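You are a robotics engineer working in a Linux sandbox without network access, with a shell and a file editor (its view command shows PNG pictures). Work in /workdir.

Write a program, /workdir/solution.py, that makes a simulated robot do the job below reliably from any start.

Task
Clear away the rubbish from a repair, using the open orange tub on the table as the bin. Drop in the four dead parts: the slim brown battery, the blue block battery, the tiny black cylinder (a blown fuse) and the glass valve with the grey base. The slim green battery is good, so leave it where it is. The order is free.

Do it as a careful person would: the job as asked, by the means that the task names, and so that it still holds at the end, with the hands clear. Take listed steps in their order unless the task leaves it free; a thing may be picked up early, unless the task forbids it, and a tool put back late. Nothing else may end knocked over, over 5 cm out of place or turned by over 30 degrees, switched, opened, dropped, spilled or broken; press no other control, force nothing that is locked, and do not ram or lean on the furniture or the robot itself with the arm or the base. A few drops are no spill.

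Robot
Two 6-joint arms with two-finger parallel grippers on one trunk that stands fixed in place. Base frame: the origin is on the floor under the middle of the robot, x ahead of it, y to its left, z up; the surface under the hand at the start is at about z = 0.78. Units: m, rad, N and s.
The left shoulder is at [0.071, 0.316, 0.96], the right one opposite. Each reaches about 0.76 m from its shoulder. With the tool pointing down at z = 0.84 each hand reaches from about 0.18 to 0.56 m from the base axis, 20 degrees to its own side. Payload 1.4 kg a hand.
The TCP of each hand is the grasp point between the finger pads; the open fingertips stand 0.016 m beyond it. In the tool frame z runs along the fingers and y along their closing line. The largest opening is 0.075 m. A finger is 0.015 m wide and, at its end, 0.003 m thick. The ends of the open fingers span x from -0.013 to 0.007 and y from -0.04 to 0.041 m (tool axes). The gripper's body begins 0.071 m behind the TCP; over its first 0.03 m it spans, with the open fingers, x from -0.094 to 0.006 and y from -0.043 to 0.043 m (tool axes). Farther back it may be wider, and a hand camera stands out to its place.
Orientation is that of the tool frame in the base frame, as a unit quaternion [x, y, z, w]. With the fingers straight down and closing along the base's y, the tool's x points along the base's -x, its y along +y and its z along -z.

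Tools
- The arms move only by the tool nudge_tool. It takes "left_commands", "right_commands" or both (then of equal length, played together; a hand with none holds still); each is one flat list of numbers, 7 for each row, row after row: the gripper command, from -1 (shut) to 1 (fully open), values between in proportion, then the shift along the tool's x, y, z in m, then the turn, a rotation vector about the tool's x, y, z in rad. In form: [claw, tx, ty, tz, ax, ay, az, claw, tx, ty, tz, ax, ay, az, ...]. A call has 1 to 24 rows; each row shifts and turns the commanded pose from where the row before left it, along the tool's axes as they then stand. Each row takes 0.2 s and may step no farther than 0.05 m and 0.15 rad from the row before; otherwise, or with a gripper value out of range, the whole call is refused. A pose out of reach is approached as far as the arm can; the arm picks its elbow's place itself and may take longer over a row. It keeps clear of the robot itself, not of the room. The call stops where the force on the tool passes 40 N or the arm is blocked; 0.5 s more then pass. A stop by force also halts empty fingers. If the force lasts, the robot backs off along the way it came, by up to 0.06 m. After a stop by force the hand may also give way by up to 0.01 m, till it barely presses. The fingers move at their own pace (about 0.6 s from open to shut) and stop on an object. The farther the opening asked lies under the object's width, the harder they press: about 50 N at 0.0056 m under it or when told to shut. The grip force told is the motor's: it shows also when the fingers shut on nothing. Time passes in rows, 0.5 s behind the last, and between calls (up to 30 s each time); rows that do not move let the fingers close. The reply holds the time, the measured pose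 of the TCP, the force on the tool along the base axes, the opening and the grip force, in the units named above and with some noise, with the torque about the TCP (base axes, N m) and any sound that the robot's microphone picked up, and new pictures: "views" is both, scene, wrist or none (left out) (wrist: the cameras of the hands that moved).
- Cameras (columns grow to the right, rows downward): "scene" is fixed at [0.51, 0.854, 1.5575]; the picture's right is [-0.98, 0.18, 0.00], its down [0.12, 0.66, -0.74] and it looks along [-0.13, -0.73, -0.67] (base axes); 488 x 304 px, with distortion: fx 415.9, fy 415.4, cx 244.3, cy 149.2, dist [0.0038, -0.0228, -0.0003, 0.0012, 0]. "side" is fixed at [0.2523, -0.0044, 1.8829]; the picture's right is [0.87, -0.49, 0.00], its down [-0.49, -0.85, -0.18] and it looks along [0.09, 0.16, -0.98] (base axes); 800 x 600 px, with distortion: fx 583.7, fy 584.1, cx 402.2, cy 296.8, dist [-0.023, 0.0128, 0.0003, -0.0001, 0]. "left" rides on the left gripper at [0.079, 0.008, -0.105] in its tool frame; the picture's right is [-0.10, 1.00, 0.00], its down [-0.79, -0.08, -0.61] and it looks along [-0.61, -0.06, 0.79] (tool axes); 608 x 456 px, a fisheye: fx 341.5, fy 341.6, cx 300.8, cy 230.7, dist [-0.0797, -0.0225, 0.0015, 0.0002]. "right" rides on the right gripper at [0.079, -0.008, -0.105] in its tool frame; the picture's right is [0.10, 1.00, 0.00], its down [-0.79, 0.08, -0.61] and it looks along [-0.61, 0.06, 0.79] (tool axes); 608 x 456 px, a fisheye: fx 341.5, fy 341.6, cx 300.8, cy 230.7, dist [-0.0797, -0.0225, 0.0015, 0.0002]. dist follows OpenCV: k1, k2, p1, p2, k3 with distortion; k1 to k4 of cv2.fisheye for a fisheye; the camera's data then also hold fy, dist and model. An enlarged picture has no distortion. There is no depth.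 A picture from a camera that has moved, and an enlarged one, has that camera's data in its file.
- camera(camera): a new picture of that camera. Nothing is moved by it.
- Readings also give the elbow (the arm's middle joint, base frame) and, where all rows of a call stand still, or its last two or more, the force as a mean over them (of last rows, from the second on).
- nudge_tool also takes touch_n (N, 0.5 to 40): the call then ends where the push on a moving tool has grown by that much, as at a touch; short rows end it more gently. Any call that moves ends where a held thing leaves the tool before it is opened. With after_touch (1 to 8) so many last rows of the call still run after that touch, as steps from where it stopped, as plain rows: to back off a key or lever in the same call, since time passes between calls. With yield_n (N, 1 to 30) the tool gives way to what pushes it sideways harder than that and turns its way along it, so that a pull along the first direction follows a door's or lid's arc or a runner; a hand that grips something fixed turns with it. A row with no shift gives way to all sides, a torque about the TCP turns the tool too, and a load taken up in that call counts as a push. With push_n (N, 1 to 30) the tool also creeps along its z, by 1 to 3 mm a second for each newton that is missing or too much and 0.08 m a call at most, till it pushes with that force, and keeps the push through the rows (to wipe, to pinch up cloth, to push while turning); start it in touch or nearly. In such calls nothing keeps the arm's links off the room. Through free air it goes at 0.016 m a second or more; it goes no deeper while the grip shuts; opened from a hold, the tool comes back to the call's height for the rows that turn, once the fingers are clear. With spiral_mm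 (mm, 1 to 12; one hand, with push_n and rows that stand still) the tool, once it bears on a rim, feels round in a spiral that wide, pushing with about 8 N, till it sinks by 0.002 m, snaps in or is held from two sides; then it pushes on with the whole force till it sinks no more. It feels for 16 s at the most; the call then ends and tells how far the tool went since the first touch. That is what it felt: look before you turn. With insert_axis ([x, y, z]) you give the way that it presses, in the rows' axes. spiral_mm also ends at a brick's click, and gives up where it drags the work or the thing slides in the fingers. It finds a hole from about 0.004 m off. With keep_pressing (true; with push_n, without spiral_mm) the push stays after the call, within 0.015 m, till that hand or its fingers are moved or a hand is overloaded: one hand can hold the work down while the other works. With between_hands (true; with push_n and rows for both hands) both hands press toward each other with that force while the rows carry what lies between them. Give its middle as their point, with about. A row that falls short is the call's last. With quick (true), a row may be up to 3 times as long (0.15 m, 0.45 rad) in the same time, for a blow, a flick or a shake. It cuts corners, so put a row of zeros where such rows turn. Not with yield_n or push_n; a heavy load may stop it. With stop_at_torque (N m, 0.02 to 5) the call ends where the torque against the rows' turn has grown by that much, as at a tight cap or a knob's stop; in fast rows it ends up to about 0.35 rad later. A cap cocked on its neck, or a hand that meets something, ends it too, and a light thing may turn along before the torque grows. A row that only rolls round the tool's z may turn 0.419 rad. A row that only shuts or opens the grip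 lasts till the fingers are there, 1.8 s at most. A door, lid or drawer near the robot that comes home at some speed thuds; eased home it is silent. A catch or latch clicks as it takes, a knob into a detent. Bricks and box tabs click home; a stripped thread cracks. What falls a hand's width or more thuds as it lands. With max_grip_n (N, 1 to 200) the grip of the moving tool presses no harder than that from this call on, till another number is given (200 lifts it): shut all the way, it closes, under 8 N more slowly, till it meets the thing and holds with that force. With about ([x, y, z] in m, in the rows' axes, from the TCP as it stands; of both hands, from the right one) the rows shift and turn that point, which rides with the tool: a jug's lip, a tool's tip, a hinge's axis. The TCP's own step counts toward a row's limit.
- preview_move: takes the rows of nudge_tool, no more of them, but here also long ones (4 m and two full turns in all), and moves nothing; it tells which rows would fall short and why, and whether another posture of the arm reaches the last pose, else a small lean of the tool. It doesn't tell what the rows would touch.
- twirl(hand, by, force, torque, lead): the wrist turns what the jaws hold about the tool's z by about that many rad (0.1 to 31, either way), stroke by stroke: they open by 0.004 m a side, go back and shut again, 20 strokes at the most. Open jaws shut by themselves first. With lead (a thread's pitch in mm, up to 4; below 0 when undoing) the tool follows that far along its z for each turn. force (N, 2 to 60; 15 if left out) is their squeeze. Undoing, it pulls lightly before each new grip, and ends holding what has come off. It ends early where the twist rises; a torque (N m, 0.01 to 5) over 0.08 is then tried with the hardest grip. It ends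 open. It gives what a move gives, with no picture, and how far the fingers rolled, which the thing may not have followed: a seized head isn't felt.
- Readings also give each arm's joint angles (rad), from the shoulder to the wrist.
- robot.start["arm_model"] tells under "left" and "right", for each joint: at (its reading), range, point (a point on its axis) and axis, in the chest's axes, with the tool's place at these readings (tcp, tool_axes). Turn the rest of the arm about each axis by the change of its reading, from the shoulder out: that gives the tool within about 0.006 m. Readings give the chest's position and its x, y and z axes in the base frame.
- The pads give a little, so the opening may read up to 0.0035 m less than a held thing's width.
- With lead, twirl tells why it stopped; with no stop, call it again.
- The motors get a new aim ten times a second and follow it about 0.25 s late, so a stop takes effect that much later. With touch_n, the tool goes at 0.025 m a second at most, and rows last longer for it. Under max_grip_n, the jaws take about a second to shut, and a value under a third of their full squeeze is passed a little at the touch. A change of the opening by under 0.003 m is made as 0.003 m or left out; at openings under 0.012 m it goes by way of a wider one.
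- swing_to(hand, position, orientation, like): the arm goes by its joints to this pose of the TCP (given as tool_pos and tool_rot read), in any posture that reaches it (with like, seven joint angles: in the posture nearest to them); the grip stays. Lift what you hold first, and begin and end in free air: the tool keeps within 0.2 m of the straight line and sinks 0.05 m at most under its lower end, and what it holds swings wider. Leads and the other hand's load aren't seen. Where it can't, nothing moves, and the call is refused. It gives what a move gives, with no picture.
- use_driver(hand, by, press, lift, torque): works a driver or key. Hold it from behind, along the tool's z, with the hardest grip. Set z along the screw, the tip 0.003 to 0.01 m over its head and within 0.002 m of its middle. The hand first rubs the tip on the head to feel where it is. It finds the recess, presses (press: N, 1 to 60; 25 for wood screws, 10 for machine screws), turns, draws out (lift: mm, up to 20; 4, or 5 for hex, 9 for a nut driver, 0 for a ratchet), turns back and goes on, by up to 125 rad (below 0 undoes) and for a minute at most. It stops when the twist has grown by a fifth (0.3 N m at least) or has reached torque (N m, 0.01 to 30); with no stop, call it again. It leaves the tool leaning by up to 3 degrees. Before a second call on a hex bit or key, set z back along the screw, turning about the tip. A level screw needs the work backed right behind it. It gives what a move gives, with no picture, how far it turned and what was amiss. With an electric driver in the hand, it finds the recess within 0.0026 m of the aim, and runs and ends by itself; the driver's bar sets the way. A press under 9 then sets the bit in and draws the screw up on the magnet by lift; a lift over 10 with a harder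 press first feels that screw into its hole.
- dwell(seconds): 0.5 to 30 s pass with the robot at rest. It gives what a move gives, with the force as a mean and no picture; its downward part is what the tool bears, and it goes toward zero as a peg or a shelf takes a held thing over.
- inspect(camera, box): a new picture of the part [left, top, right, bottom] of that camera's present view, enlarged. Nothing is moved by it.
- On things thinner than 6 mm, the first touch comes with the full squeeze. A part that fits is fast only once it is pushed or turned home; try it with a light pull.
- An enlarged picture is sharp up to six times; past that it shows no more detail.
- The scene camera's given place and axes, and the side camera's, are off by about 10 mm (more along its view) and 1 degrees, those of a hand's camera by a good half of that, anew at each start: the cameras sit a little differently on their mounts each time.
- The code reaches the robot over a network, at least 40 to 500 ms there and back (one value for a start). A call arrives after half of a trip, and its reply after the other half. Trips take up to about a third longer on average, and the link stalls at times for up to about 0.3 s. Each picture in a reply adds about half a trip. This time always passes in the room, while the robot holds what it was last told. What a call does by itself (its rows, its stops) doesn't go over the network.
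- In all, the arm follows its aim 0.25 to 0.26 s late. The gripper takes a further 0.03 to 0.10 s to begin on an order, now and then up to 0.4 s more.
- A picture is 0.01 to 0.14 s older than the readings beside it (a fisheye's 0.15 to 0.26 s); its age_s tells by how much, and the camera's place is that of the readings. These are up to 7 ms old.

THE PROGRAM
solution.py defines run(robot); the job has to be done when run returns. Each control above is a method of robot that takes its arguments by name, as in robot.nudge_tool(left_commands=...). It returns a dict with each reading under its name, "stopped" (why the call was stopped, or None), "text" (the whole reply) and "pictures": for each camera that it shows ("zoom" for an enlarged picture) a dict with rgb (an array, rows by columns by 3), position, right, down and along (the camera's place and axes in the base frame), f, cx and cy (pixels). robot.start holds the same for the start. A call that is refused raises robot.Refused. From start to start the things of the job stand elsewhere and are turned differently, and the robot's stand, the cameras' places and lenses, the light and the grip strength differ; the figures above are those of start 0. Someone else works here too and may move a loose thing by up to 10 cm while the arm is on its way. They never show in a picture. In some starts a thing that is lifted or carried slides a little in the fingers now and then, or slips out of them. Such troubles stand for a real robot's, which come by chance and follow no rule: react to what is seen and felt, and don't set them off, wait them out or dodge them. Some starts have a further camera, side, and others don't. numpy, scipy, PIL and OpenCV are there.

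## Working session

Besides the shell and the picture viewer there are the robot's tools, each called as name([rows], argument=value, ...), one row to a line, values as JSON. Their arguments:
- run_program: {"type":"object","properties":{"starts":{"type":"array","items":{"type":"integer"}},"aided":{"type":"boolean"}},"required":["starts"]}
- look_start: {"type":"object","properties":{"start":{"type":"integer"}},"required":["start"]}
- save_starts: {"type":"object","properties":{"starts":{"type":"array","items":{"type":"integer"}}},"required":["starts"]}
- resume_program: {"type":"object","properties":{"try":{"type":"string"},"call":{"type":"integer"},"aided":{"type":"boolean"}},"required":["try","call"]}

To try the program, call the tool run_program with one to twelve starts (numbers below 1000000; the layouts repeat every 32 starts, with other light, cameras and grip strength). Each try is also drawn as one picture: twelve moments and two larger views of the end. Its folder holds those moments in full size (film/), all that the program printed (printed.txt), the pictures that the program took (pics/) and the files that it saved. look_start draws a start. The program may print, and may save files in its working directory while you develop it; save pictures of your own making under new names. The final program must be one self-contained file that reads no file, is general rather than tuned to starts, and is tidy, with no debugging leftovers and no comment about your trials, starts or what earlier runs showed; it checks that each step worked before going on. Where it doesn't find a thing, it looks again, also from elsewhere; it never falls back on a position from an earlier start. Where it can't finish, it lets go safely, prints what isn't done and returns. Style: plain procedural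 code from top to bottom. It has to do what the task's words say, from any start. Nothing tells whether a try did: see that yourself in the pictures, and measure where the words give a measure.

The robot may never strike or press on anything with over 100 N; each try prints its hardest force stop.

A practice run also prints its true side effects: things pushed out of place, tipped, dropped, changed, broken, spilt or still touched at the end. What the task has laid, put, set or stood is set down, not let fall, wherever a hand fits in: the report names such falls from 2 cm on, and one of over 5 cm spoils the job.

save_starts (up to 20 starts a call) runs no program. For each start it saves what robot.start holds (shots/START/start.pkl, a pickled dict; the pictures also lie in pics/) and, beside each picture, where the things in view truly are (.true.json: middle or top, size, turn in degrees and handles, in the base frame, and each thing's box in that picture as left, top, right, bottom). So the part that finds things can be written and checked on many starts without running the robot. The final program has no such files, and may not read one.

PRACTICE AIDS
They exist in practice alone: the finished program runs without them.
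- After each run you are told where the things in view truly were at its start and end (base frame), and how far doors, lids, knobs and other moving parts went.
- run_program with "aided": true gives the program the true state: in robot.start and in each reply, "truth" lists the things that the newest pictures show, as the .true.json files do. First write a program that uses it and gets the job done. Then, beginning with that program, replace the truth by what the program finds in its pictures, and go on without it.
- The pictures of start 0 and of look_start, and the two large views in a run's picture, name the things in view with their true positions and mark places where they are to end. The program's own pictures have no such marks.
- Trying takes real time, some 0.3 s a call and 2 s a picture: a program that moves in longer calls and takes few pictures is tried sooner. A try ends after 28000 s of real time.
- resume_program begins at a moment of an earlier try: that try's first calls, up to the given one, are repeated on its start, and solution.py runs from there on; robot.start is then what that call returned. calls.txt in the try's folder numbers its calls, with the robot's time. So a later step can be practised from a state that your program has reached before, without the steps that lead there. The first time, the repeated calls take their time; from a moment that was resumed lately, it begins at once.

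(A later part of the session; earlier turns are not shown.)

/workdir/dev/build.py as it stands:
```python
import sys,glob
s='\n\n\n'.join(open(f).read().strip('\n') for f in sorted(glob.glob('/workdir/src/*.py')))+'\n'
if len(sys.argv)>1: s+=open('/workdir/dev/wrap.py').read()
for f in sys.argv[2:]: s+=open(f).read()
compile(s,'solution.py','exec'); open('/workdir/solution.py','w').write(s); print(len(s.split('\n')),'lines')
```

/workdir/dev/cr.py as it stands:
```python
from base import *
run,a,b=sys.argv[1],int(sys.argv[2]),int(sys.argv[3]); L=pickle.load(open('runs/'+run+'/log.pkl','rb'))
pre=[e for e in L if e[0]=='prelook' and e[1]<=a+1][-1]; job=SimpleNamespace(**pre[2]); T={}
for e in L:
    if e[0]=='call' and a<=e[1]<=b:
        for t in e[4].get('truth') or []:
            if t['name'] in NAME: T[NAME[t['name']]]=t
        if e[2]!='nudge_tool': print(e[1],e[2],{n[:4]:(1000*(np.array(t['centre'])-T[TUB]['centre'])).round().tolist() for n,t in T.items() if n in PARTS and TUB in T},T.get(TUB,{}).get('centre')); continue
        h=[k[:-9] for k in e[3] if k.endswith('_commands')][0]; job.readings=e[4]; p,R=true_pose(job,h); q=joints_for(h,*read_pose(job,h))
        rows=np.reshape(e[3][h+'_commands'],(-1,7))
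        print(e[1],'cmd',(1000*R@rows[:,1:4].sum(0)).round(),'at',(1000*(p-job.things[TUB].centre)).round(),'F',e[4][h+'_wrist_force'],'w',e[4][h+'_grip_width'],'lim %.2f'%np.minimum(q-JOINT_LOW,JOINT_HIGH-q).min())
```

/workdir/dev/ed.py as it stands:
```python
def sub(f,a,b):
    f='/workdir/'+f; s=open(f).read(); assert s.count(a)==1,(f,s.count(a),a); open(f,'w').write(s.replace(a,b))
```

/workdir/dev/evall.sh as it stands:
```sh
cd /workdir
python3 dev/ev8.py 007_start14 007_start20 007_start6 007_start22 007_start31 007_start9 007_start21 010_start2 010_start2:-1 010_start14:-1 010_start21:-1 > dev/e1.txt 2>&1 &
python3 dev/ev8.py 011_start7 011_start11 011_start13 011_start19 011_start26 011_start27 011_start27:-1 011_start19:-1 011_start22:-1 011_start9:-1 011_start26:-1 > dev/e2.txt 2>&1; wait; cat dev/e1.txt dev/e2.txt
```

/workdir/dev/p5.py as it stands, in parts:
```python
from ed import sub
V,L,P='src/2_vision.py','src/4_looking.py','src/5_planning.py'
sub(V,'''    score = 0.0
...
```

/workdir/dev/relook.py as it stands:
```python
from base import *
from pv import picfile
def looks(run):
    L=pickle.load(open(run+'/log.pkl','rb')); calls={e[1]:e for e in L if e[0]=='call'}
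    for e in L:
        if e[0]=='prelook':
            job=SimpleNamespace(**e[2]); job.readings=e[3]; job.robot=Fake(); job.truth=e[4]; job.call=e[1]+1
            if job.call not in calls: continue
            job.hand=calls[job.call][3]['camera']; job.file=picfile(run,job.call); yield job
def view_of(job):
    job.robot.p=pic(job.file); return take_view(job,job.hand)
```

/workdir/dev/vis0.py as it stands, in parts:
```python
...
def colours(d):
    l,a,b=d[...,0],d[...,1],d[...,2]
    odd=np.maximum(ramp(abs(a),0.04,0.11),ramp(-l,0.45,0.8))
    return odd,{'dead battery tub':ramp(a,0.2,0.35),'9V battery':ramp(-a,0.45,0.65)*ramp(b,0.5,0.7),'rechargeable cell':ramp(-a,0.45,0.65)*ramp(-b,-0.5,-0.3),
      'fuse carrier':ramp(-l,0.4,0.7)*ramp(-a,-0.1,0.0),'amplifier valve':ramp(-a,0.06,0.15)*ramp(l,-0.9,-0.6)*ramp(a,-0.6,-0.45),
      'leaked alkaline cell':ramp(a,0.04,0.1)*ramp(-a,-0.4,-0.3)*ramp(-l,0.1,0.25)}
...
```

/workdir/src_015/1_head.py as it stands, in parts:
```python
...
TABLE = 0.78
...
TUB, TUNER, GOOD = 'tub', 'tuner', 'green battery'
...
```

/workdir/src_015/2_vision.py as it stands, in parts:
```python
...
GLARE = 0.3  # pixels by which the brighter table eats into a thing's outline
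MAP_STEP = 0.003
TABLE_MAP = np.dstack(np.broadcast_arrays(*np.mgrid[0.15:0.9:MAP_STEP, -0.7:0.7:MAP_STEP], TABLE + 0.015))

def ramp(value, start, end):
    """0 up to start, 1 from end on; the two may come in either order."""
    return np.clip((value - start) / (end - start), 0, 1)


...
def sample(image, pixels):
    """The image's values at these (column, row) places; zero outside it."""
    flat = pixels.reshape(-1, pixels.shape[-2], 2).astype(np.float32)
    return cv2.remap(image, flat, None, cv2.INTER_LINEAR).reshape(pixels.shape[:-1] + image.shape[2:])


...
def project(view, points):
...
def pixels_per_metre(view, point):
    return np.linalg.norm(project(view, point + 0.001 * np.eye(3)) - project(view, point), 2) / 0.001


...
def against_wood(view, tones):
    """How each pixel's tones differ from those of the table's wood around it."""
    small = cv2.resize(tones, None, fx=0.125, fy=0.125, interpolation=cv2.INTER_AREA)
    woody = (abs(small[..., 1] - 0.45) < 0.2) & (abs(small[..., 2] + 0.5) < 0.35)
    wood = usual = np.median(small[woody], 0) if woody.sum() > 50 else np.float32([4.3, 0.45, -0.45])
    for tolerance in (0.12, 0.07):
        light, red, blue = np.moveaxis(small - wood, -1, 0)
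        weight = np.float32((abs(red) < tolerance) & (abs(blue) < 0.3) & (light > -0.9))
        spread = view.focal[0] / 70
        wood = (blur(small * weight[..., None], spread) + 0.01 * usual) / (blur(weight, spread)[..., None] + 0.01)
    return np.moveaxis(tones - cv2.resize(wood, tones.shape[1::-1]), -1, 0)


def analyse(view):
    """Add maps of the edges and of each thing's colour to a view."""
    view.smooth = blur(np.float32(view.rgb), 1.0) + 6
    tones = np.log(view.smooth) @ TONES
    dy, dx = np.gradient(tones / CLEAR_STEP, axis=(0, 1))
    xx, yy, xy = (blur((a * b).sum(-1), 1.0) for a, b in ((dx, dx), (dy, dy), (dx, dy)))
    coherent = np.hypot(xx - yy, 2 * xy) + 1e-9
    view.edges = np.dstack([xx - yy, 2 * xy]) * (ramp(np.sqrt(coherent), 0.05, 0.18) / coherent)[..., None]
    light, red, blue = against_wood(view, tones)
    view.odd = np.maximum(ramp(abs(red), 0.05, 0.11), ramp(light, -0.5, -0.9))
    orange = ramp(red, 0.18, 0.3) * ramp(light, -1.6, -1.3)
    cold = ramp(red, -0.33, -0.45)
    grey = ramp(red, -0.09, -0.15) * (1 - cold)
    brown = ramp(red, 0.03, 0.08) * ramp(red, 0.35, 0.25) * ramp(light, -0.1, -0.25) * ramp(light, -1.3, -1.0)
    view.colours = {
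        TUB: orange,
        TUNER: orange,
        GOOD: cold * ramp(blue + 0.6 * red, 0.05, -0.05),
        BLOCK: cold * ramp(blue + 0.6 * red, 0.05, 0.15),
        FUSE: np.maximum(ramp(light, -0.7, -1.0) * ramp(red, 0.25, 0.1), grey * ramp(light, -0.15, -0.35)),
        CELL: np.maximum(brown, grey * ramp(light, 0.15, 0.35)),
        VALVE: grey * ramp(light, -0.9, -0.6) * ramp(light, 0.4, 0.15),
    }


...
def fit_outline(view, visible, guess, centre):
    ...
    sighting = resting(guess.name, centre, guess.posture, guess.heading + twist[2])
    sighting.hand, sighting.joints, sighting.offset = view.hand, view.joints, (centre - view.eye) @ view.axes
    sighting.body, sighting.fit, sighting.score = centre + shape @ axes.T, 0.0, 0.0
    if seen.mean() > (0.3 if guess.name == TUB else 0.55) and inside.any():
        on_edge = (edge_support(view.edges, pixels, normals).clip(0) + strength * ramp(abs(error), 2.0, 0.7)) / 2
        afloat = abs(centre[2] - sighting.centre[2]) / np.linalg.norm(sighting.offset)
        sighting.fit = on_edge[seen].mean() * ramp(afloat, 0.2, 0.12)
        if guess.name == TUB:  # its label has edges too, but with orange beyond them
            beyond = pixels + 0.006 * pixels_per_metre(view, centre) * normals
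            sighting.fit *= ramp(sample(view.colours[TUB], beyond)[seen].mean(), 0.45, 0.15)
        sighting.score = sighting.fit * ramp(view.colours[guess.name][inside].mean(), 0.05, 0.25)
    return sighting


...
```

```bash
cd /workdir; PYTHONPATH=dev python3 - <<'EOF'
from ed import sub
sub('src/2_vision.py','''    woody = (abs(small[..., 1] - 0.45) < 0.2) & (abs(small[..., 2] + 0.5) < 0.35)
    wood = usual = np.median(small[woody], 0) if woody.sum() > 50 else np.float32([4.3, 0.45, -0.45])
''','''    pixels = project(view, TABLE_MIDDLE)
    samples = sample(tones, pixels)[sample(np.float32(view.clear), pixels) > 0.99]
    if len(samples) < 200:
        samples = small.reshape(-1, 3)
    woody = (abs(samples - WOOD) < [3, 0.25, 0.35]).all(1)
    wood = usual = np.median(samples[woody], 0) if woody.sum() > 50 else WOOD
''')
sub('src/2_vision.py','''MAP_STEP = 0.003
''','''WOOD = np.float32([4.3, 0.45, -0.45])
TABLE_MIDDLE = np.dstack(np.broadcast_arrays(*np.mgrid[0.25:0.7:0.004, -0.35:0.45:0.004], TABLE))
MAP_STEP = 0.003
''')
sub('src/2_vision.py','''            beyond = pixels + 0.006 * pixels_per_metre(view, centre) * normals
            sighting.fit *= ramp(sample(view.colours[TUB], beyond)[seen].mean(), 0.45, 0.15)
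''','''            beyond = sample(view.redness, pixels + 0.006 * pixels_per_metre(view, centre) * normals)[seen]
            sighting.fit *= ramp((beyond > np.median(view.redness[inside]) - 0.2).mean(), 0.45, 0.15)
''')
sub('src/2_vision.py','''    light, red, blue = against_wood(view, tones)
    view.odd = ''','''    light, red, blue = against_wood(view, tones)
    view.redness, view.odd = red, ''')
EOF
bash dev/evall.sh > dev/e_after.txt; paste -d'\n' dev/e_before.txt dev/e_after.txt | sed 's/([^)]*)//g; s/ t[0-9]*$//' | awk 'NR%2{a=$0;next}{print a; $1="";print "      ->     "$0}' | cut -c1-110 | head -60
```

```text
007_start14    tub 3.95/0.47  blue 3.04/0.00  valv 2.17/0.17  fuse 3.31/0.43  brow 3.40/0.43
      ->      tub 3.95/0.48 blue 3.03/0.00 valv 2.16/0.16 fuse 3.31/0.50 brow 2.84/0.43
007_start20    tub 4.49/0.80  blue 3.44/0.00  valv 3.05/0.11  fuse 4.07/0.33  brow 2.33/0.19
      ->      tub 4.59/0.68 blue 3.46/0.00 valv 3.05/0.11 fuse 4.07/0.33 brow 2.31/0.18
007_start6     tub 4.66/0.46  blue 2.89/0.00  valv 2.38/0.24  fuse 4.74/0.00  brow 2.73/0.26
      ->      tub 4.81/0.18 blue 2.89/0.00 valv 2.38/0.24 fuse 4.74/0.00 brow 2.71/0.31
007_start22    tub 3.70/0.76  blue 3.61/0.09  valv 3.24/0.40  fuse 5.43/0.30  brow 1.45/0.59
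      ->      tub 3.67/0.65 blue 3.60/0.09 valv 3.24/0.40 fuse 5.42/0.31 brow 1.45/0.59
007_start31    tub 4.95/0.39  blue 2.10/0.00  valv 2.85/0.14  fuse 4.07/0.31  brow 2.36/0.43
      ->      tub 5.00/0.00 blue 2.08/0.00 valv 2.85/0.14 fuse 4.07/0.30 brow 2.37/0.43
007_start9     tub 4.70/1.38  blue 3.64/0.00  valv 2.50/0.17  fuse 4.72/0.15  brow 2.25/0.17
      ->      tub 4.70/1.39 blue 3.64/0.00 valv 2.50/0.17 fuse 4.72/0.00 brow 2.26/0.18
007_start21    tub 4.68/1.12  blue 2.65/0.00  valv 2.70/0.18  fuse 3.84/0.29  brow 2.28/0.28
      ->      tub 4.64/0.73 blue 2.66/0.00 valv 2.60/0.18 fuse 3.84/0.32 brow 2.32/0.29
010_start2     tub 5.39/0.62  blue 4.11/0.00  valv 2.83/0.16  fuse 3.39/0.00  brow 1.39/0.00
      ->      tub 5.38/0.33 blue 4.15/0.00 valv 2.83/0.16 fuse 3.39/0.00 brow 1.69/0.00
010_start2:-1  tub 5.29/0.38  blue 0.00/0.00  valv 0.00/0.15  fuse 0.00/0.00  brow 0.00/0.11
      ->      tub 5.28/0.17 blue 0.00/0.00 valv 0.00/0.15 fuse 0.15P/0.23 brow 0.00/0.35
010_start14:-1 tub 3.96/0.30  blue 0.00/0.00  valv 0.00/0.22  fuse 0.00/0.00  brow 0.00/0.41
      ->      tub 3.96/0.26 blue 0.00/0.00 valv 0.00/0.18 fuse 0.00/0.42 brow 0.00/0.41
010_start21:-1 tub 4.72/0.48  blue 0.00/0.00  valv 0.00/0.11  fuse 0.00/0.00  brow 0.00/0.19
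      ->      tub 4.71/0.31 blue 0.00/0.00 valv 0.00/0.11 fuse 0.00/0.00 brow 0.00/0.17
011_start7     tub 4.31/1.15  blue 1.49/0.00  valv 2.77/0.16  fuse 2.52/0.31  brow 3.08/0.36
      ->      tub 4.33/1.03 blue 1.46/0.00 valv 2.77/0.16 fuse 2.95/0.31 brow 3.08/0.36
011_start11    tub 3.74/1.12  blue 2.86/0.00  valv 2.60/0.17  fuse 2.72/0.30  brow 2.70/0.28
      ->      tub 3.73/1.06 blue 2.87/0.00 valv 2.60/0.17 fuse 2.72/0.32 brow 2.70/0.25
011_start13    tub 5.40/0.97  blue 3.51/0.00  valv 2.75/0.16  fuse 5.30/0.48  brow 3.38/0.44
      ->      tub 5.40/0.93 blue 3.51/0.00 valv 2.75/0.16 fuse 5.32/0.49 brow 3.38/0.45
011_start19    tub 4.27/0.69  blue 3.50/0.00  valv 2.40/0.31  fuse 3.41/0.32  brow 2.47/0.26
      ->      tub 4.22/0.66 blue 3.52/0.00 valv 2.40/0.31 fuse 3.41/0.31 brow 2.47/0.27
011_start26    tub 3.73/1.18  blue 4.07/0.00  valv 3.20/0.22  fuse 4.47/0.32  brow 2.06/0.30
      ->      tub 3.75/0.76 blue 4.09/0.00 valv 3.39/0.22 fuse 4.44/0.32 brow 2.04/0.30
011_start27    tub 4.22/0.63  blue 3.28/0.00  valv 1.36/0.15  fuse 5.37/0.24  brow 3.68/0.36
      ->      tub 4.08/0.13 blue 3.27/0.10 valv 1.36/0.16 fuse 5.37/0.25 brow 3.66/0.36
011_start27:-1 tub 5.13/0.29  blue 0.00/0.00  valv 1.78/0.19  fuse 0.00/0.11  brow 0.00/0.52
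      ->      tub 4.97/0.00 blue 0.00/0.00 valv 1.78/0.19 fuse 0.00/0.00 brow 0.00/0.52
011_start19:-1 tub 3.55/0.90  blue 0.00/0.00  valv 0.00/0.00  fuse 0.00/0.38  brow 0.00/0.24
      ->      tub 3.53/0.57 blue 0.00/0.00 valv 0.00/0.00 fuse 0.00/0.35 brow 0.00/0.24
011_start22:-1 tub 3.78/0.90  blue 0.00/0.00  valv 0.00/0.22  fuse 0.00/0.26  brow 0.00/0.62
      ->      tub 3.77/0.80 blue 0.00/0.00 valv 0.00/0.22 fuse 0.00/0.26 brow 0.00/0.45
011_start9:-1  tub 4.69/0.98  blue 0.00/0.00  valv 0.00/0.14  fuse 0.00/0.00  brow 0.00/0.28
      ->      tub 4.72/0.79 blue 0.00/0.00 valv 0.00/0.14 fuse 0.00/0.00 brow 0.00/0.27
011_start26:-1 tub 3.75/1.10  blue 0.00/0.00  valv 0.00/0.13  fuse 0.00/0.32  brow 0.00/0.33
      ->      tub 3.68/0.75 blue 0.00/0.00 valv 0.00/0.13 fuse 0.00/0.32 brow 0.00/0.33
```

```bash
cd /workdir
(python3 dev/ev11.py dev/v1.png 013_start44 015_start75 015_start94 015_start81 > dev/e1.txt 2>&1 &
python3 dev/ev11.py dev/v2.png 013_start35 012_start10 012_start25 015_start86 014_start48 > dev/e2.txt 2>&1; wait); cat dev/e1.txt dev/e2.txt; python3 dev/build.py dev; rm -rf src_016; cp -r src src_016
```

```text
44#374 tub* NEW score 0.94 fit 0.94 vis 0.88 spill 0.00 err 32 gap 72
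44#379 tub* NEW score 0.95 fit 0.95 vis 1.00 spill 0.00 err 27 gap 36
44#411 tub* NEW score 0.85 fit 0.85 vis 0.85 spill 0.00 err 29 gap 62
start81 112 UNSEEN fuse vis 1.00
79 tub looks, unseen 2
start35 356 UNSEEN brown battery vis 1.00
48#165 fuse* NEW score 0.99 fit 0.99 vis 1.00 spill 0.00 err 14 gap 70
93 tub looks, unseen 0
1255 lines
```

run_program(starts=[132,140,141,142,143,149,151,152,154,156,157,159], aided=true)

```text
start 132: the program ran to its end; ended at 539 s after 284 calls; force stops 0; side effects: none; picture: runs/016_start132/film.png
truly, at the start (base frame, m): leaked alkaline cell middle [0.345, -0.049, 0.805], turned 115.0 degrees; dead battery tub middle [0.471, -0.045, 0.815], turned -63.0 degrees; fuse carrier middle [0.384, -0.244, 0.793], turned 163.0 degrees; amplifier valve middle [0.55, -0.171, 0.822], turned -118.0 degrees; 9V battery middle [0.356, 0.096, 0.788], turned -67.0 degrees; tuner power switch middle [0.399, 0.466, 0.812], turned to -24.0 degrees (shut -24.0, open 24.0); tuner middle [0.4, 0.5, 0.79], turned -90.0 degrees; mixer mic low knob middle [0.419, -0.535, 0.849], turned to 135.0 degrees (shut 0.0, open 270.0); mixer mic pan knob middle [0.367, -0.535, 0.849], turned to 135.0 degrees (shut 0.0, open 270.0); mixer mic mute button middle [0.32, -0.529, 0.843], slid to -0.0 (shut 0.0, open 0.002); mixer mic high knob middle [0.471, -0.535, 0.849], turned to 135.0 degrees (shut 0.0, open 270.0); mixer mic gain knob middle [0.523, -0.535, 0.849], turned to 135.0 degrees (shut 0.0, open 270.0); rechargeable cell middle [0.54, 0.079, 0.805], turned 180.0 degrees; mixer synth low knob middle [0.419, -0.587, 0.849], turned to 135.0 degrees (shut 0.0, open 270.0); mixer synth pan knob middle [0.367, -0.587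, 0.849], turned to 135.0 degrees (shut 0.0, open 270.0); mixer synth high knob middle [0.471, -0.587, 0.849], turned to 135.0 degrees (shut 0.0, open 270.0)
truly, at the end (base frame, m): leaked alkaline cell middle [0.469, -0.022, 0.809], turned 163.0 degrees; dead battery tub middle [0.469, -0.045, 0.815], turned -63.0 degrees; fuse carrier middle [0.477, -0.053, 0.814], turned -175.0 degrees; amplifier valve middle [0.446, -0.047, 0.826], turned -121.0 degrees; 9V battery middle [0.484, -0.052, 0.792], turned -17.0 degrees; mixer mic fader middle [0.21, -0.535, 0.847], slid to 0.0 (shut 0.0, open 0.075); mixer synth fader middle [0.21, -0.587, 0.847], slid to 0.0 (shut 0.0, open 0.075); mixer drums fader middle [0.21, -0.639, 0.847], slid to 0.0 (shut 0.0, open 0.075); mixer mic mute button middle [0.32, -0.529, 0.843], slid to -0.0 (shut 0.0, open 0.002); mixer synth mute button middle [0.32, -0.581, 0.843], slid to -0.0 (shut 0.0, open 0.002); mixer drums mute button middle [0.32, -0.633, 0.843], slid to -0.0 (shut 0.0, open 0.002); mixer mic pan knob middle [0.367, -0.535, 0.849], turned to 135.0 degrees (shut 0.0, open 270.0); mixer synth pan knob middle [0.367, -0.587, 0.849], turned to 135.0 degrees (shut 0.0, open 270.0); mixer tone fader middle [0.21, -0.691, 0.847], slid to 0.0 (shut 0.0, open 0.075); mixer drums pan knob middle [0.367, -0.639, 0.849], turned to 135.0 degrees (shut 0.0, open 270.0); mixer tone mute button middle [0.32, -0.685, 0.843], slid to -0.0 (shut 0.0, open 0.002)
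truly, parts that move: tuner power switch turns from -24 (shut) to 24 (open) degrees: -24 at the start, -24 to -24 on the way, -24 at the end; mixer mic low knob turns from 0 (shut) to 270 (open) degrees: 135 at the start, 135 to 135 on the way, 135 at the end; mixer mic pan knob turns from 0 (shut) to 270 (open) degrees: 135 at the start, 135 to 135 on the way, 135 at the end; mixer mic mute button slides from 0 (shut) to 2 (open) mm: -0 at the start, -0 to -0 on the way, -0 at the end; mixer mic high knob turns from 0 (shut) to 270 (open) degrees: 135 at the start, 135 to 135 on the way, 135 at the end; mixer mic gain knob turns from 0 (shut) to 270 (open) degrees: 135 at the start, 135 to 135 on the way, 135 at the end; mixer synth low knob turns from 0 (shut) to 270 (open) degrees: 135 at the start, 135 to 135 on the way, 135 at the end; mixer synth pan knob turns from 0 (shut) to 270 (open) degrees: 135 at the start, 135 to 135 on the way, 135 at the end
Taking the blue block battery with the right hand: held.
Bringing the blue block battery to the tub: delivered.
Taking the fuse with the right hand: held.
Bringing the fuse to the tub: delivered.
Taking the brown battery with the right hand: held.
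Bringing the brown battery to the tub: delivered.
Taking the valve with the right hand: held.
Bringing the valve to the tub: delivered.
The blue block battery is in the tub.
The fuse is in the tub.
The brown battery is in the tub.
The valve is in the tub.

start 140: the program ran to its end; ended at 525 s after 300 calls; force stops 0; side effects: none; picture: runs/016_start140/film.png
truly, at the start (base frame, m): leaked alkaline cell middle [0.497, 0.114, 0.805], turned -18.0 degrees; dead battery tub middle [0.57, -0.052, 0.815], turned -115.0 degrees; fuse carrier middle [0.526, -0.155, 0.793], turned 35.0 degrees; amplifier valve middle [0.579, -0.192, 0.822], turned -10.0 degrees; 9V battery middle [0.489, 0.059, 0.788], turned 167.0 degrees; mixer mic mute button middle [0.37, -0.479, 0.843], slid to -0.0 (shut 0.0, open 0.002); mixer mic pan knob middle [0.417, -0.485, 0.849], turned to 135.0 degrees (shut 0.0, open 270.0); mixer mic low knob middle [0.469, -0.485, 0.849], turned to 135.0 degrees (shut 0.0, open 270.0); mixer mic high knob middle [0.521, -0.485, 0.849], turned to 135.0 degrees (shut 0.0, open 270.0); mixer mic fader middle [0.26, -0.485, 0.847], slid to 0.0 (shut 0.0, open 0.075); mixer synth mute button middle [0.37, -0.531, 0.843], slid to -0.0 (shut 0.0, open 0.002); tuner power switch middle [0.449, 0.516, 0.812], turned to -24.0 degrees (shut -24.0, open 24.0); mixer synth pan knob middle [0.417, -0.537, 0.849], turned to 135.0 degrees (shut 0.0, open 270.0); mixer synth low knob middle [0.469, -0.537, 0.849], turned to 135.0 degrees (shut 0.0, open 270.0); mixer mic gain knob middle [0.573, -0.485, 0.849], turned to 135.0 degrees (shut 0.0, open 270.0); mixer synth high knob middle [0.521, -0.537, 0.849], turned to 135.0 degrees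 (shut 0.0, open 270.0)
truly, at the end (base frame, m): leaked alkaline cell middle [0.554, -0.046, 0.826], turned -36.0 degrees; dead battery tub middle [0.57, -0.052, 0.815], turned -115.0 degrees; fuse carrier middle [0.577, -0.044, 0.814], turned 73.0 degrees; amplifier valve middle [0.563, -0.074, 0.826], turned 44.0 degrees; 9V battery middle [0.573, -0.039, 0.792], turned 79.0 degrees; mixer synth fader middle [0.26, -0.537, 0.847], slid to 0.0 (shut 0.0, open 0.075); mixer drums fader middle [0.26, -0.589, 0.847], slid to 0.0 (shut 0.0, open 0.075); mixer mic fader middle [0.26, -0.485, 0.847], slid to 0.0 (shut 0.0, open 0.075); mixer tone fader middle [0.26, -0.641, 0.847], slid to 0.0 (shut 0.0, open 0.075); mixer vinyl fader middle [0.26, -0.693, 0.847], slid to 0.0 (shut 0.0, open 0.075); mixer synth mute button middle [0.37, -0.531, 0.843], slid to -0.0 (shut 0.0, open 0.002); mixer drums mute button middle [0.37, -0.583, 0.843], slid to -0.0 (shut 0.0, open 0.002); mixer mic mute button middle [0.37, -0.479, 0.843], slid to -0.0 (shut 0.0, open 0.002); mixer tone mute button middle [0.37, -0.635, 0.843], slid to -0.0 (shut 0.0, open 0.002); mixer synth pan knob middle [0.417, -0.537, 0.849], turned to 135.0 degrees (shut 0.0, open 270.0); mixer drums pan knob middle [0.417, -0.589, 0.849], turned to 135.0 degrees (shut 0.0, open 270.0)
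truly, parts that move: mixer mic mute button slides from 0 (shut) to 2 (open) mm: -0 at the start, -0 to -0 on the way, -0 at the end; mixer mic pan knob turns from 0 (shut) to 270 (open) degrees: 135 at the start, 135 to 135 on the way, 135 at the end; mixer mic low knob turns from 0 (shut) to 270 (open) degrees: 135 at the start, 135 to 135 on the way, 135 at the end; mixer mic high knob turns from 0 (shut) to 270 (open) degrees: 135 at the start, 135 to 135 on the way, 135 at the end; mixer mic fader slides from 0 (shut) to 75 (open) mm: 0 at the start, 0 to 0 on the way, 0 at the end; mixer synth mute button slides from 0 (shut) to 2 (open) mm: -0 at the start, -0 to -0 on the way, -0 at the end; tuner power switch turns from -24 (shut) to 24 (open) degrees: -24 at the start, -24 to -24 on the way, -24 at the end; mixer synth pan knob turns from 0 (shut) to 270 (open) degrees: 135 at the start, 135 to 135 on the way, 135 at the end
Taking the blue block battery with the right hand: moved.
Taking the blue block battery with the right hand: held.
Bringing the blue block battery to the tub: delivered.
Taking the fuse with the right hand: held.
Bringing the fuse to the tub: delivered.
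Taking the brown battery with the right hand: held.
Bringing the brown battery to the tub: delivered.
Taking the valve with the right hand: held.
Bringing the valve to the tub: delivered.
The blue block battery is in the tub.
The fuse is in the tub.
The brown battery is in the tub.
The valve is in the tub.

start 141: the program ran to its end; ended at 607 s after 395 calls; force stops 0; side effects: none; picture: runs/016_start141/film.png
truly, at the start (base frame, m): leaked alkaline cell middle [0.42, 0.071, 0.805], turned -137.0 degrees; dead battery tub middle [0.658, -0.009, 0.815], turned 79.0 degrees; fuse carrier middle [0.373, -0.018, 0.793], turned -86.0 degrees; amplifier valve middle [0.635, -0.162, 0.822], turned 90.0 degrees; 9V battery middle [0.386, 0.171, 0.788], turned 15.0 degrees; mixer mic mute button middle [0.42, -0.479, 0.843], slid to -0.0 (shut 0.0, open 0.002); mixer mic pan knob middle [0.467, -0.485, 0.849], turned to 135.0 degrees (shut 0.0, open 270.0); mixer mic fader middle [0.31, -0.485, 0.847], slid to 0.0 (shut 0.0, open 0.075); mixer mic low knob middle [0.519, -0.485, 0.849], turned to 135.0 degrees (shut 0.0, open 270.0); rechargeable cell middle [0.58, 0.19, 0.805], turned 180.0 degrees; mixer synth mute button middle [0.42, -0.531, 0.843], slid to -0.0 (shut 0.0, open 0.002); mixer synth pan knob middle [0.467, -0.537, 0.849], turned to 135.0 degrees (shut 0.0, open 270.0); tuner power switch middle [0.499, 0.516, 0.812], turned to -24.0 degrees (shut -24.0, open 24.0); mixer synth fader middle [0.31, -0.537, 0.847], slid to 0.0 (shut 0.0, open 0.075); mixer mic high knob middle [0.571, -0.485, 0.849], turned to 135.0 degrees (shut 0.0, open 270.0); mixer synth low knob middle [0.519, -0.537, 0.849], turned to 135.0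 degrees (shut 0.0, open 270.0)
truly, at the end (base frame, m): leaked alkaline cell middle [0.681, -0.035, 0.809], turned -126.0 degrees; dead battery tub middle [0.658, -0.009, 0.815], turned 79.0 degrees; fuse carrier middle [0.669, -0.026, 0.792], turned 139.0 degrees; amplifier valve middle [0.64, -0.003, 0.826], turned 56.0 degrees; 9V battery middle [0.681, 0.003, 0.797], turned 25.0 degrees; mixer synth fader middle [0.31, -0.537, 0.847], slid to 0.0 (shut 0.0, open 0.075); mixer drums fader middle [0.31, -0.589, 0.847], slid to 0.0 (shut 0.0, open 0.075); mixer mic fader middle [0.31, -0.485, 0.847], slid to 0.0 (shut 0.0, open 0.075); mixer tone fader middle [0.31, -0.641, 0.847], slid to 0.0 (shut 0.0, open 0.075); mixer vinyl fader middle [0.31, -0.693, 0.847], slid to 0.0 (shut 0.0, open 0.075); mixer synth mute button middle [0.42, -0.531, 0.843], slid to -0.0 (shut 0.0, open 0.002); mixer drums mute button middle [0.42, -0.583, 0.843], slid to -0.0 (shut 0.0, open 0.002); mixer mic mute button middle [0.42, -0.479, 0.843], slid to -0.0 (shut 0.0, open 0.002); mixer tape fader middle [0.31, -0.745, 0.847], slid to 0.0 (shut 0.0, open 0.075); mixer tone mute button middle [0.42, -0.635, 0.843], slid to -0.0 (shut 0.0, open 0.002); mixer synth pan knob middle [0.467, -0.537, 0.849], turned to 135.0 degrees (shut 0.0, open 270.0)
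truly, parts that move: mixer mic mute button slides from 0 (shut) to 2 (open) mm: -0 at the start, -0 to -0 on the way, -0 at the end; mixer mic pan knob turns from 0 (shut) to 270 (open) degrees: 135 at the start, 135 to 135 on the way, 135 at the end; mixer mic fader slides from 0 (shut) to 75 (open) mm: 0 at the start, 0 to 0 on the way, 0 at the end; mixer mic low knob turns from 0 (shut) to 270 (open) degrees: 135 at the start, 135 to 135 on the way, 135 at the end; mixer synth mute button slides from 0 (shut) to 2 (open) mm: -0 at the start, -0 to -0 on the way, -0 at the end; mixer synth pan knob turns from 0 (shut) to 270 (open) degrees: 135 at the start, 135 to 135 on the way, 135 at the end; tuner power switch turns from -24 (shut) to 24 (open) degrees: -24 at the start, -24 to -24 on the way, -24 at the end; mixer synth fader slides from 0 (shut) to 75 (open) mm: 0 at the start, 0 to 0 on the way, 0 at the end
The blue block battery slipped out of the fingers.
Taking the blue block battery with the right hand: slipped.
Taking the blue block battery with the right hand: held.
Bringing the blue block battery to the tub: delivered.
Taking the fuse with the right hand: held.
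Bringing the fuse to the tub: delivered.
Taking the brown battery with the left hand: held.
Bringing the brown battery to the tub: moved.
Bringing the brown battery to the tub: delivered.
Taking the valve with the right hand: held.
Bringing the valve to the tub: delivered.
The blue block battery is in the tub.
The fuse is in the tub.
The brown battery is in the tub.
The valve is in the tub.

start 142: the program ran to its end; ended at 490 s after 273 calls; force stops 0; side effects: none; picture: runs/016_start142/film.png
truly, at the start (base frame, m): leaked alkaline cell middle [0.375, -0.109, 0.805], turned 52.0 degrees; dead battery tub middle [0.404, -0.281, 0.815], turned 139.0 degrees; fuse carrier middle [0.284, -0.252, 0.793], turned 80.0 degrees; amplifier valve middle [0.225, -0.389, 0.822], turned -24.0 degrees; 9V battery middle [0.25, -0.196, 0.788], turned 53.0 degrees; rechargeable cell middle [0.564, -0.2, 0.805], turned 135.0 degrees; tuner power switch middle [0.647, 0.083, 0.812], turned to -24.0 degrees (shut -24.0, open 24.0); tuner middle [0.672, 0.106, 0.79], turned -135.0 degrees
truly, at the end (base frame, m): leaked alkaline cell middle [0.376, -0.283, 0.809], turned 2.0 degrees; dead battery tub middle [0.404, -0.282, 0.815], turned 140.0 degrees; fuse carrier middle [0.402, -0.297, 0.814], turned 10.0 degrees; amplifier valve middle [0.41, -0.257, 0.826], turned 88.0 degrees; 9V battery middle [0.41, -0.296, 0.792], turned 122.0 degrees; mixer mic gain knob middle [0.027, -0.713, 0.849], turned to 135.0 degrees (shut 0.0, open 270.0); mixer mic high knob middle [-0.01, -0.676, 0.849], turned to 135.0 degrees (shut 0.0, open 270.0); mixer mic low knob middle [-0.047, -0.639, 0.849], turned to 135.0 degrees (shut 0.0, open 270.0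); mixer mic pan knob middle [-0.083, -0.602, 0.849], turned to 135.0 degrees (shut 0.0, open 270.0); mixer synth gain knob middle [-0.01, -0.75, 0.849], turned to 135.0 degrees (shut 0.0, open 270.0); mixer synth high knob middle [-0.047, -0.713, 0.849], turned to 135.0 degrees (shut 0.0, open 270.0); mixer synth low knob middle [-0.083, -0.676, 0.849], turned to 135.0 degrees (shut 0.0, open 270.0); mixer mic mute button middle [-0.112, -0.565, 0.843], slid to -0.0 (shut 0.0, open 0.002); mixer synth pan knob middle [-0.12, -0.639, 0.849], turned to 135.0 degrees (shut 0.0, open 270.0); valve amplifier power switch middle [0.381, 0.791, 0.743], turned to -24.0 degrees (shut -24.0, open 24.0); mixer drums gain knob middle [-0.047, -0.786, 0.849], turned to 135.0 degrees (shut 0.0, open 270.0)
truly, parts that move: tuner power switch turns from -24 (shut) to 24 (open) degrees: -24 at the start, -24 to -24 on the way, -24 at the end; mixer mic gain knob turns from 0 (shut) to 270 (open) degrees: 135 at the start, 135 to 135 on the way, 135 at the end; mixer mic high knob turns from 0 (shut) to 270 (open) degrees: 135 at the start, 135 to 135 on the way, 135 at the end; mixer mic low knob turns from 0 (shut) to 270 (open) degrees: 135 at the start, 135 to 135 on the way, 135 at the end; mixer synth gain knob turns from 0 (shut) to 270 (open) degrees: 135 at the start, 135 to 135 on the way, 135 at the end; mixer mic pan knob turns from 0 (shut) to 270 (open) degrees: 135 at the start, 135 to 135 on the way, 135 at the end; mixer synth high knob turns from 0 (shut) to 270 (open) degrees: 135 at the start, 135 to 135 on the way, 135 at the end; mixer synth low knob turns from 0 (shut) to 270 (open) degrees: 135 at the start, 135 to 135 on the way, 135 at the end
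Taking the blue block battery with the right hand: held.
Bringing the blue block battery to the tub: delivered.
Taking the fuse with the right hand: held.
Bringing the fuse to the tub: delivered.
Taking the brown battery with the right hand: held.
Bringing the brown battery to the tub: delivered.
Taking the valve with the right hand: held.
Bringing the valve to the tub: delivered.
The blue block battery is in the tub.
The fuse is in the tub.
The brown battery is in the tub.
The valve is in the tub.

start 143: the program ran to its end; ended at 800 s after 430 calls; force stops 0; side effects: none; picture: runs/016_start143/film.png
truly, at the start (base frame, m): leaked alkaline cell middle [0.472, 0.048, 0.805], turned 113.0 degrees; dead battery tub middle [0.574, -0.025, 0.815], turned -77.0 degrees; fuse carrier middle [0.438, 0.0, 0.793], turned 146.0 degrees; amplifier valve middle [0.523, -0.176, 0.822], turned 117.0 degrees; 9V battery middle [0.459, -0.074, 0.788], turned -124.0 degrees; mixer mic mute button middle [0.37, -0.429, 0.843], slid to -0.0 (shut 0.0, open 0.002); mixer mic pan knob middle [0.417, -0.435, 0.849], turned to 135.0 degrees (shut 0.0, open 270.0); mixer mic low knob middle [0.469, -0.435, 0.849], turned to 135.0 degrees (shut 0.0, open 270.0); mixer synth mute button middle [0.37, -0.481, 0.843], slid to -0.0 (shut 0.0, open 0.002); mixer synth pan knob middle [0.417, -0.487, 0.849], turned to 135.0 degrees (shut 0.0, open 270.0); mixer mic fader middle [0.26, -0.435, 0.847], slid to 0.0 (shut 0.0, open 0.075); mixer synth low knob middle [0.469, -0.487, 0.849], turned to 135.0 degrees (shut 0.0, open 270.0); mixer synth high knob middle [0.521, -0.487, 0.849], turned to 135.0 degrees (shut 0.0, open 270.0); mixer drums mute button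 middle [0.37, -0.533, 0.843], slid to -0.0 (shut 0.0, open 0.002); mixer drums pan knob middle [0.417, -0.539, 0.849], turned to 135.0 degrees (shut 0.0, open 270.0); mixer drums low knob middle [0.469, -0.539, 0.849], turned to 135.0 degrees (shut 0.0, open 270.0)
truly, at the end (base frame, m): leaked alkaline cell middle [0.588, -0.045, 0.809], turned 92.0 degrees; dead battery tub middle [0.575, -0.024, 0.815], turned -77.0 degrees; fuse carrier middle [0.574, -0.018, 0.814], turned 136.0 degrees; amplifier valve middle [0.561, -0.046, 0.826], turned 156.0 degrees; 9V battery middle [0.577, -0.007, 0.792], turned -72.0 degrees; mixer drums fader middle [0.26, -0.539, 0.847], slid to 0.0 (shut 0.0, open 0.075); mixer tone fader middle [0.26, -0.591, 0.847], slid to 0.0 (shut 0.0, open 0.075); mixer synth fader middle [0.26, -0.487, 0.847], slid to 0.0 (shut 0.0, open 0.075); mixer vinyl fader middle [0.26, -0.643, 0.847], slid to 0.0 (shut 0.0, open 0.075); mixer mic fader middle [0.26, -0.435, 0.847], slid to 0.0 (shut 0.0, open 0.075); mixer tape fader middle [0.26, -0.695, 0.847], slid to 0.0 (shut 0.0, open 0.075); mixer drums mute button middle [0.37, -0.533, 0.843], slid to -0.0 (shut 0.0, open 0.002); mixer tone mute button middle [0.37, -0.585, 0.843], slid to -0.0 (shut 0.0, open 0.002); mixer synth mute button middle [0.37, -0.481, 0.843], slid to -0.0 (shut 0.0, open 0.002); mixer vinyl mute button middle [0.37, -0.637, 0.843], slid to -0.0 (shut 0.0, open 0.002); mixer drums pan knob middle [0.417, -0.539, 0.849], turned to 135.0 degrees (shut 0.0, open 270.0)
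truly, parts that move: mixer mic mute button slides from 0 (shut) to 2 (open) mm: -0 at the start, -0 to -0 on the way, -0 at the end; mixer mic pan knob turns from 0 (shut) to 270 (open) degrees: 135 at the start, 135 to 135 on the way, 135 at the end; mixer mic low knob turns from 0 (shut) to 270 (open) degrees: 135 at the start, 135 to 135 on the way, 135 at the end; mixer synth mute button slides from 0 (shut) to 2 (open) mm: -0 at the start, -0 to -0 on the way, -0 at the end; mixer synth pan knob turns from 0 (shut) to 270 (open) degrees: 135 at the start, 135 to 135 on the way, 135 at the end; mixer mic fader slides from 0 (shut) to 75 (open) mm: 0 at the start, 0 to 0 on the way, 0 at the end; mixer synth low knob turns from 0 (shut) to 270 (open) degrees: 135 at the start, 135 to 135 on the way, 135 at the end; mixer synth high knob turns from 0 (shut) to 270 (open) degrees: 135 at the start, 135 to 135 on the way, 135 at the end
Taking the blue block battery with the right hand: held.
Bringing the blue block battery to the tub: delivered.
Taking the fuse with the right hand: held.
Bringing the fuse to the tub: delivered.
Taking the brown battery with the left hand: held.
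Bringing the brown battery to the tub: delivered.
The valve slipped out of the fingers.
Taking the valve with the right hand: slipped.
The valve slipped out of the fingers.
Taking the valve with the right hand: slipped.
Taking the valve with the right hand: held.
Bringing the valve to the tub: delivered.
The blue block battery is in the tub.
The fuse is in the tub.
The brown battery is in the tub.
The valve is in the tub.

start 149: the program ran to its end; ended at 528 s after 286 calls; force stops 0; side effects: none; picture: runs/016_start149/film.png
truly, at the start (base frame, m): leaked alkaline cell middle [0.443, 0.394, 0.805], turned -48.0 degrees; dead battery tub middle [0.55, 0.154, 0.815], turned 12.0 degrees; fuse carrier middle [0.328, 0.133, 0.793], turned 164.0 degrees; amplifier valve middle [0.572, 0.0, 0.822], turned 175.0 degrees; 9V battery middle [0.287, 0.125, 0.788], turned 173.0 degrees; mixer mic low knob middle [0.419, -0.485, 0.849], turned to 135.0 degrees (shut 0.0, open 270.0); mixer mic pan knob middle [0.367, -0.485, 0.849], turned to 135.0 degrees (shut 0.0, open 270.0); mixer mic mute button middle [0.32, -0.479, 0.843], slid to -0.0 (shut 0.0, open 0.002); tuner middle [0.4, 0.55, 0.79], turned -90.0 degrees; mixer mic high knob middle [0.471, -0.485, 0.849], turned to 135.0 degrees (shut 0.0, open 270.0); tuner power switch middle [0.399, 0.516, 0.812], turned to -24.0 degrees (shut -24.0, open 24.0); mixer mic gain knob middle [0.523, -0.485, 0.849], turned to 135.0 degrees (shut 0.0, open 270.0); mixer synth low knob middle [0.419, -0.537, 0.849], turned to 135.0 degrees (shut 0.0, open 270.0); mixer synth pan knob middle [0.367, -0.537, 0.849], turned to 135.0 degrees (shut 0.0, open 270.0); mixer synth mute button middle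 [0.32, -0.531, 0.843], slid to -0.0 (shut 0.0, open 0.002); mixer synth high knob middle [0.471, -0.537, 0.849], turned to 135.0 degrees (shut 0.0, open 270.0)
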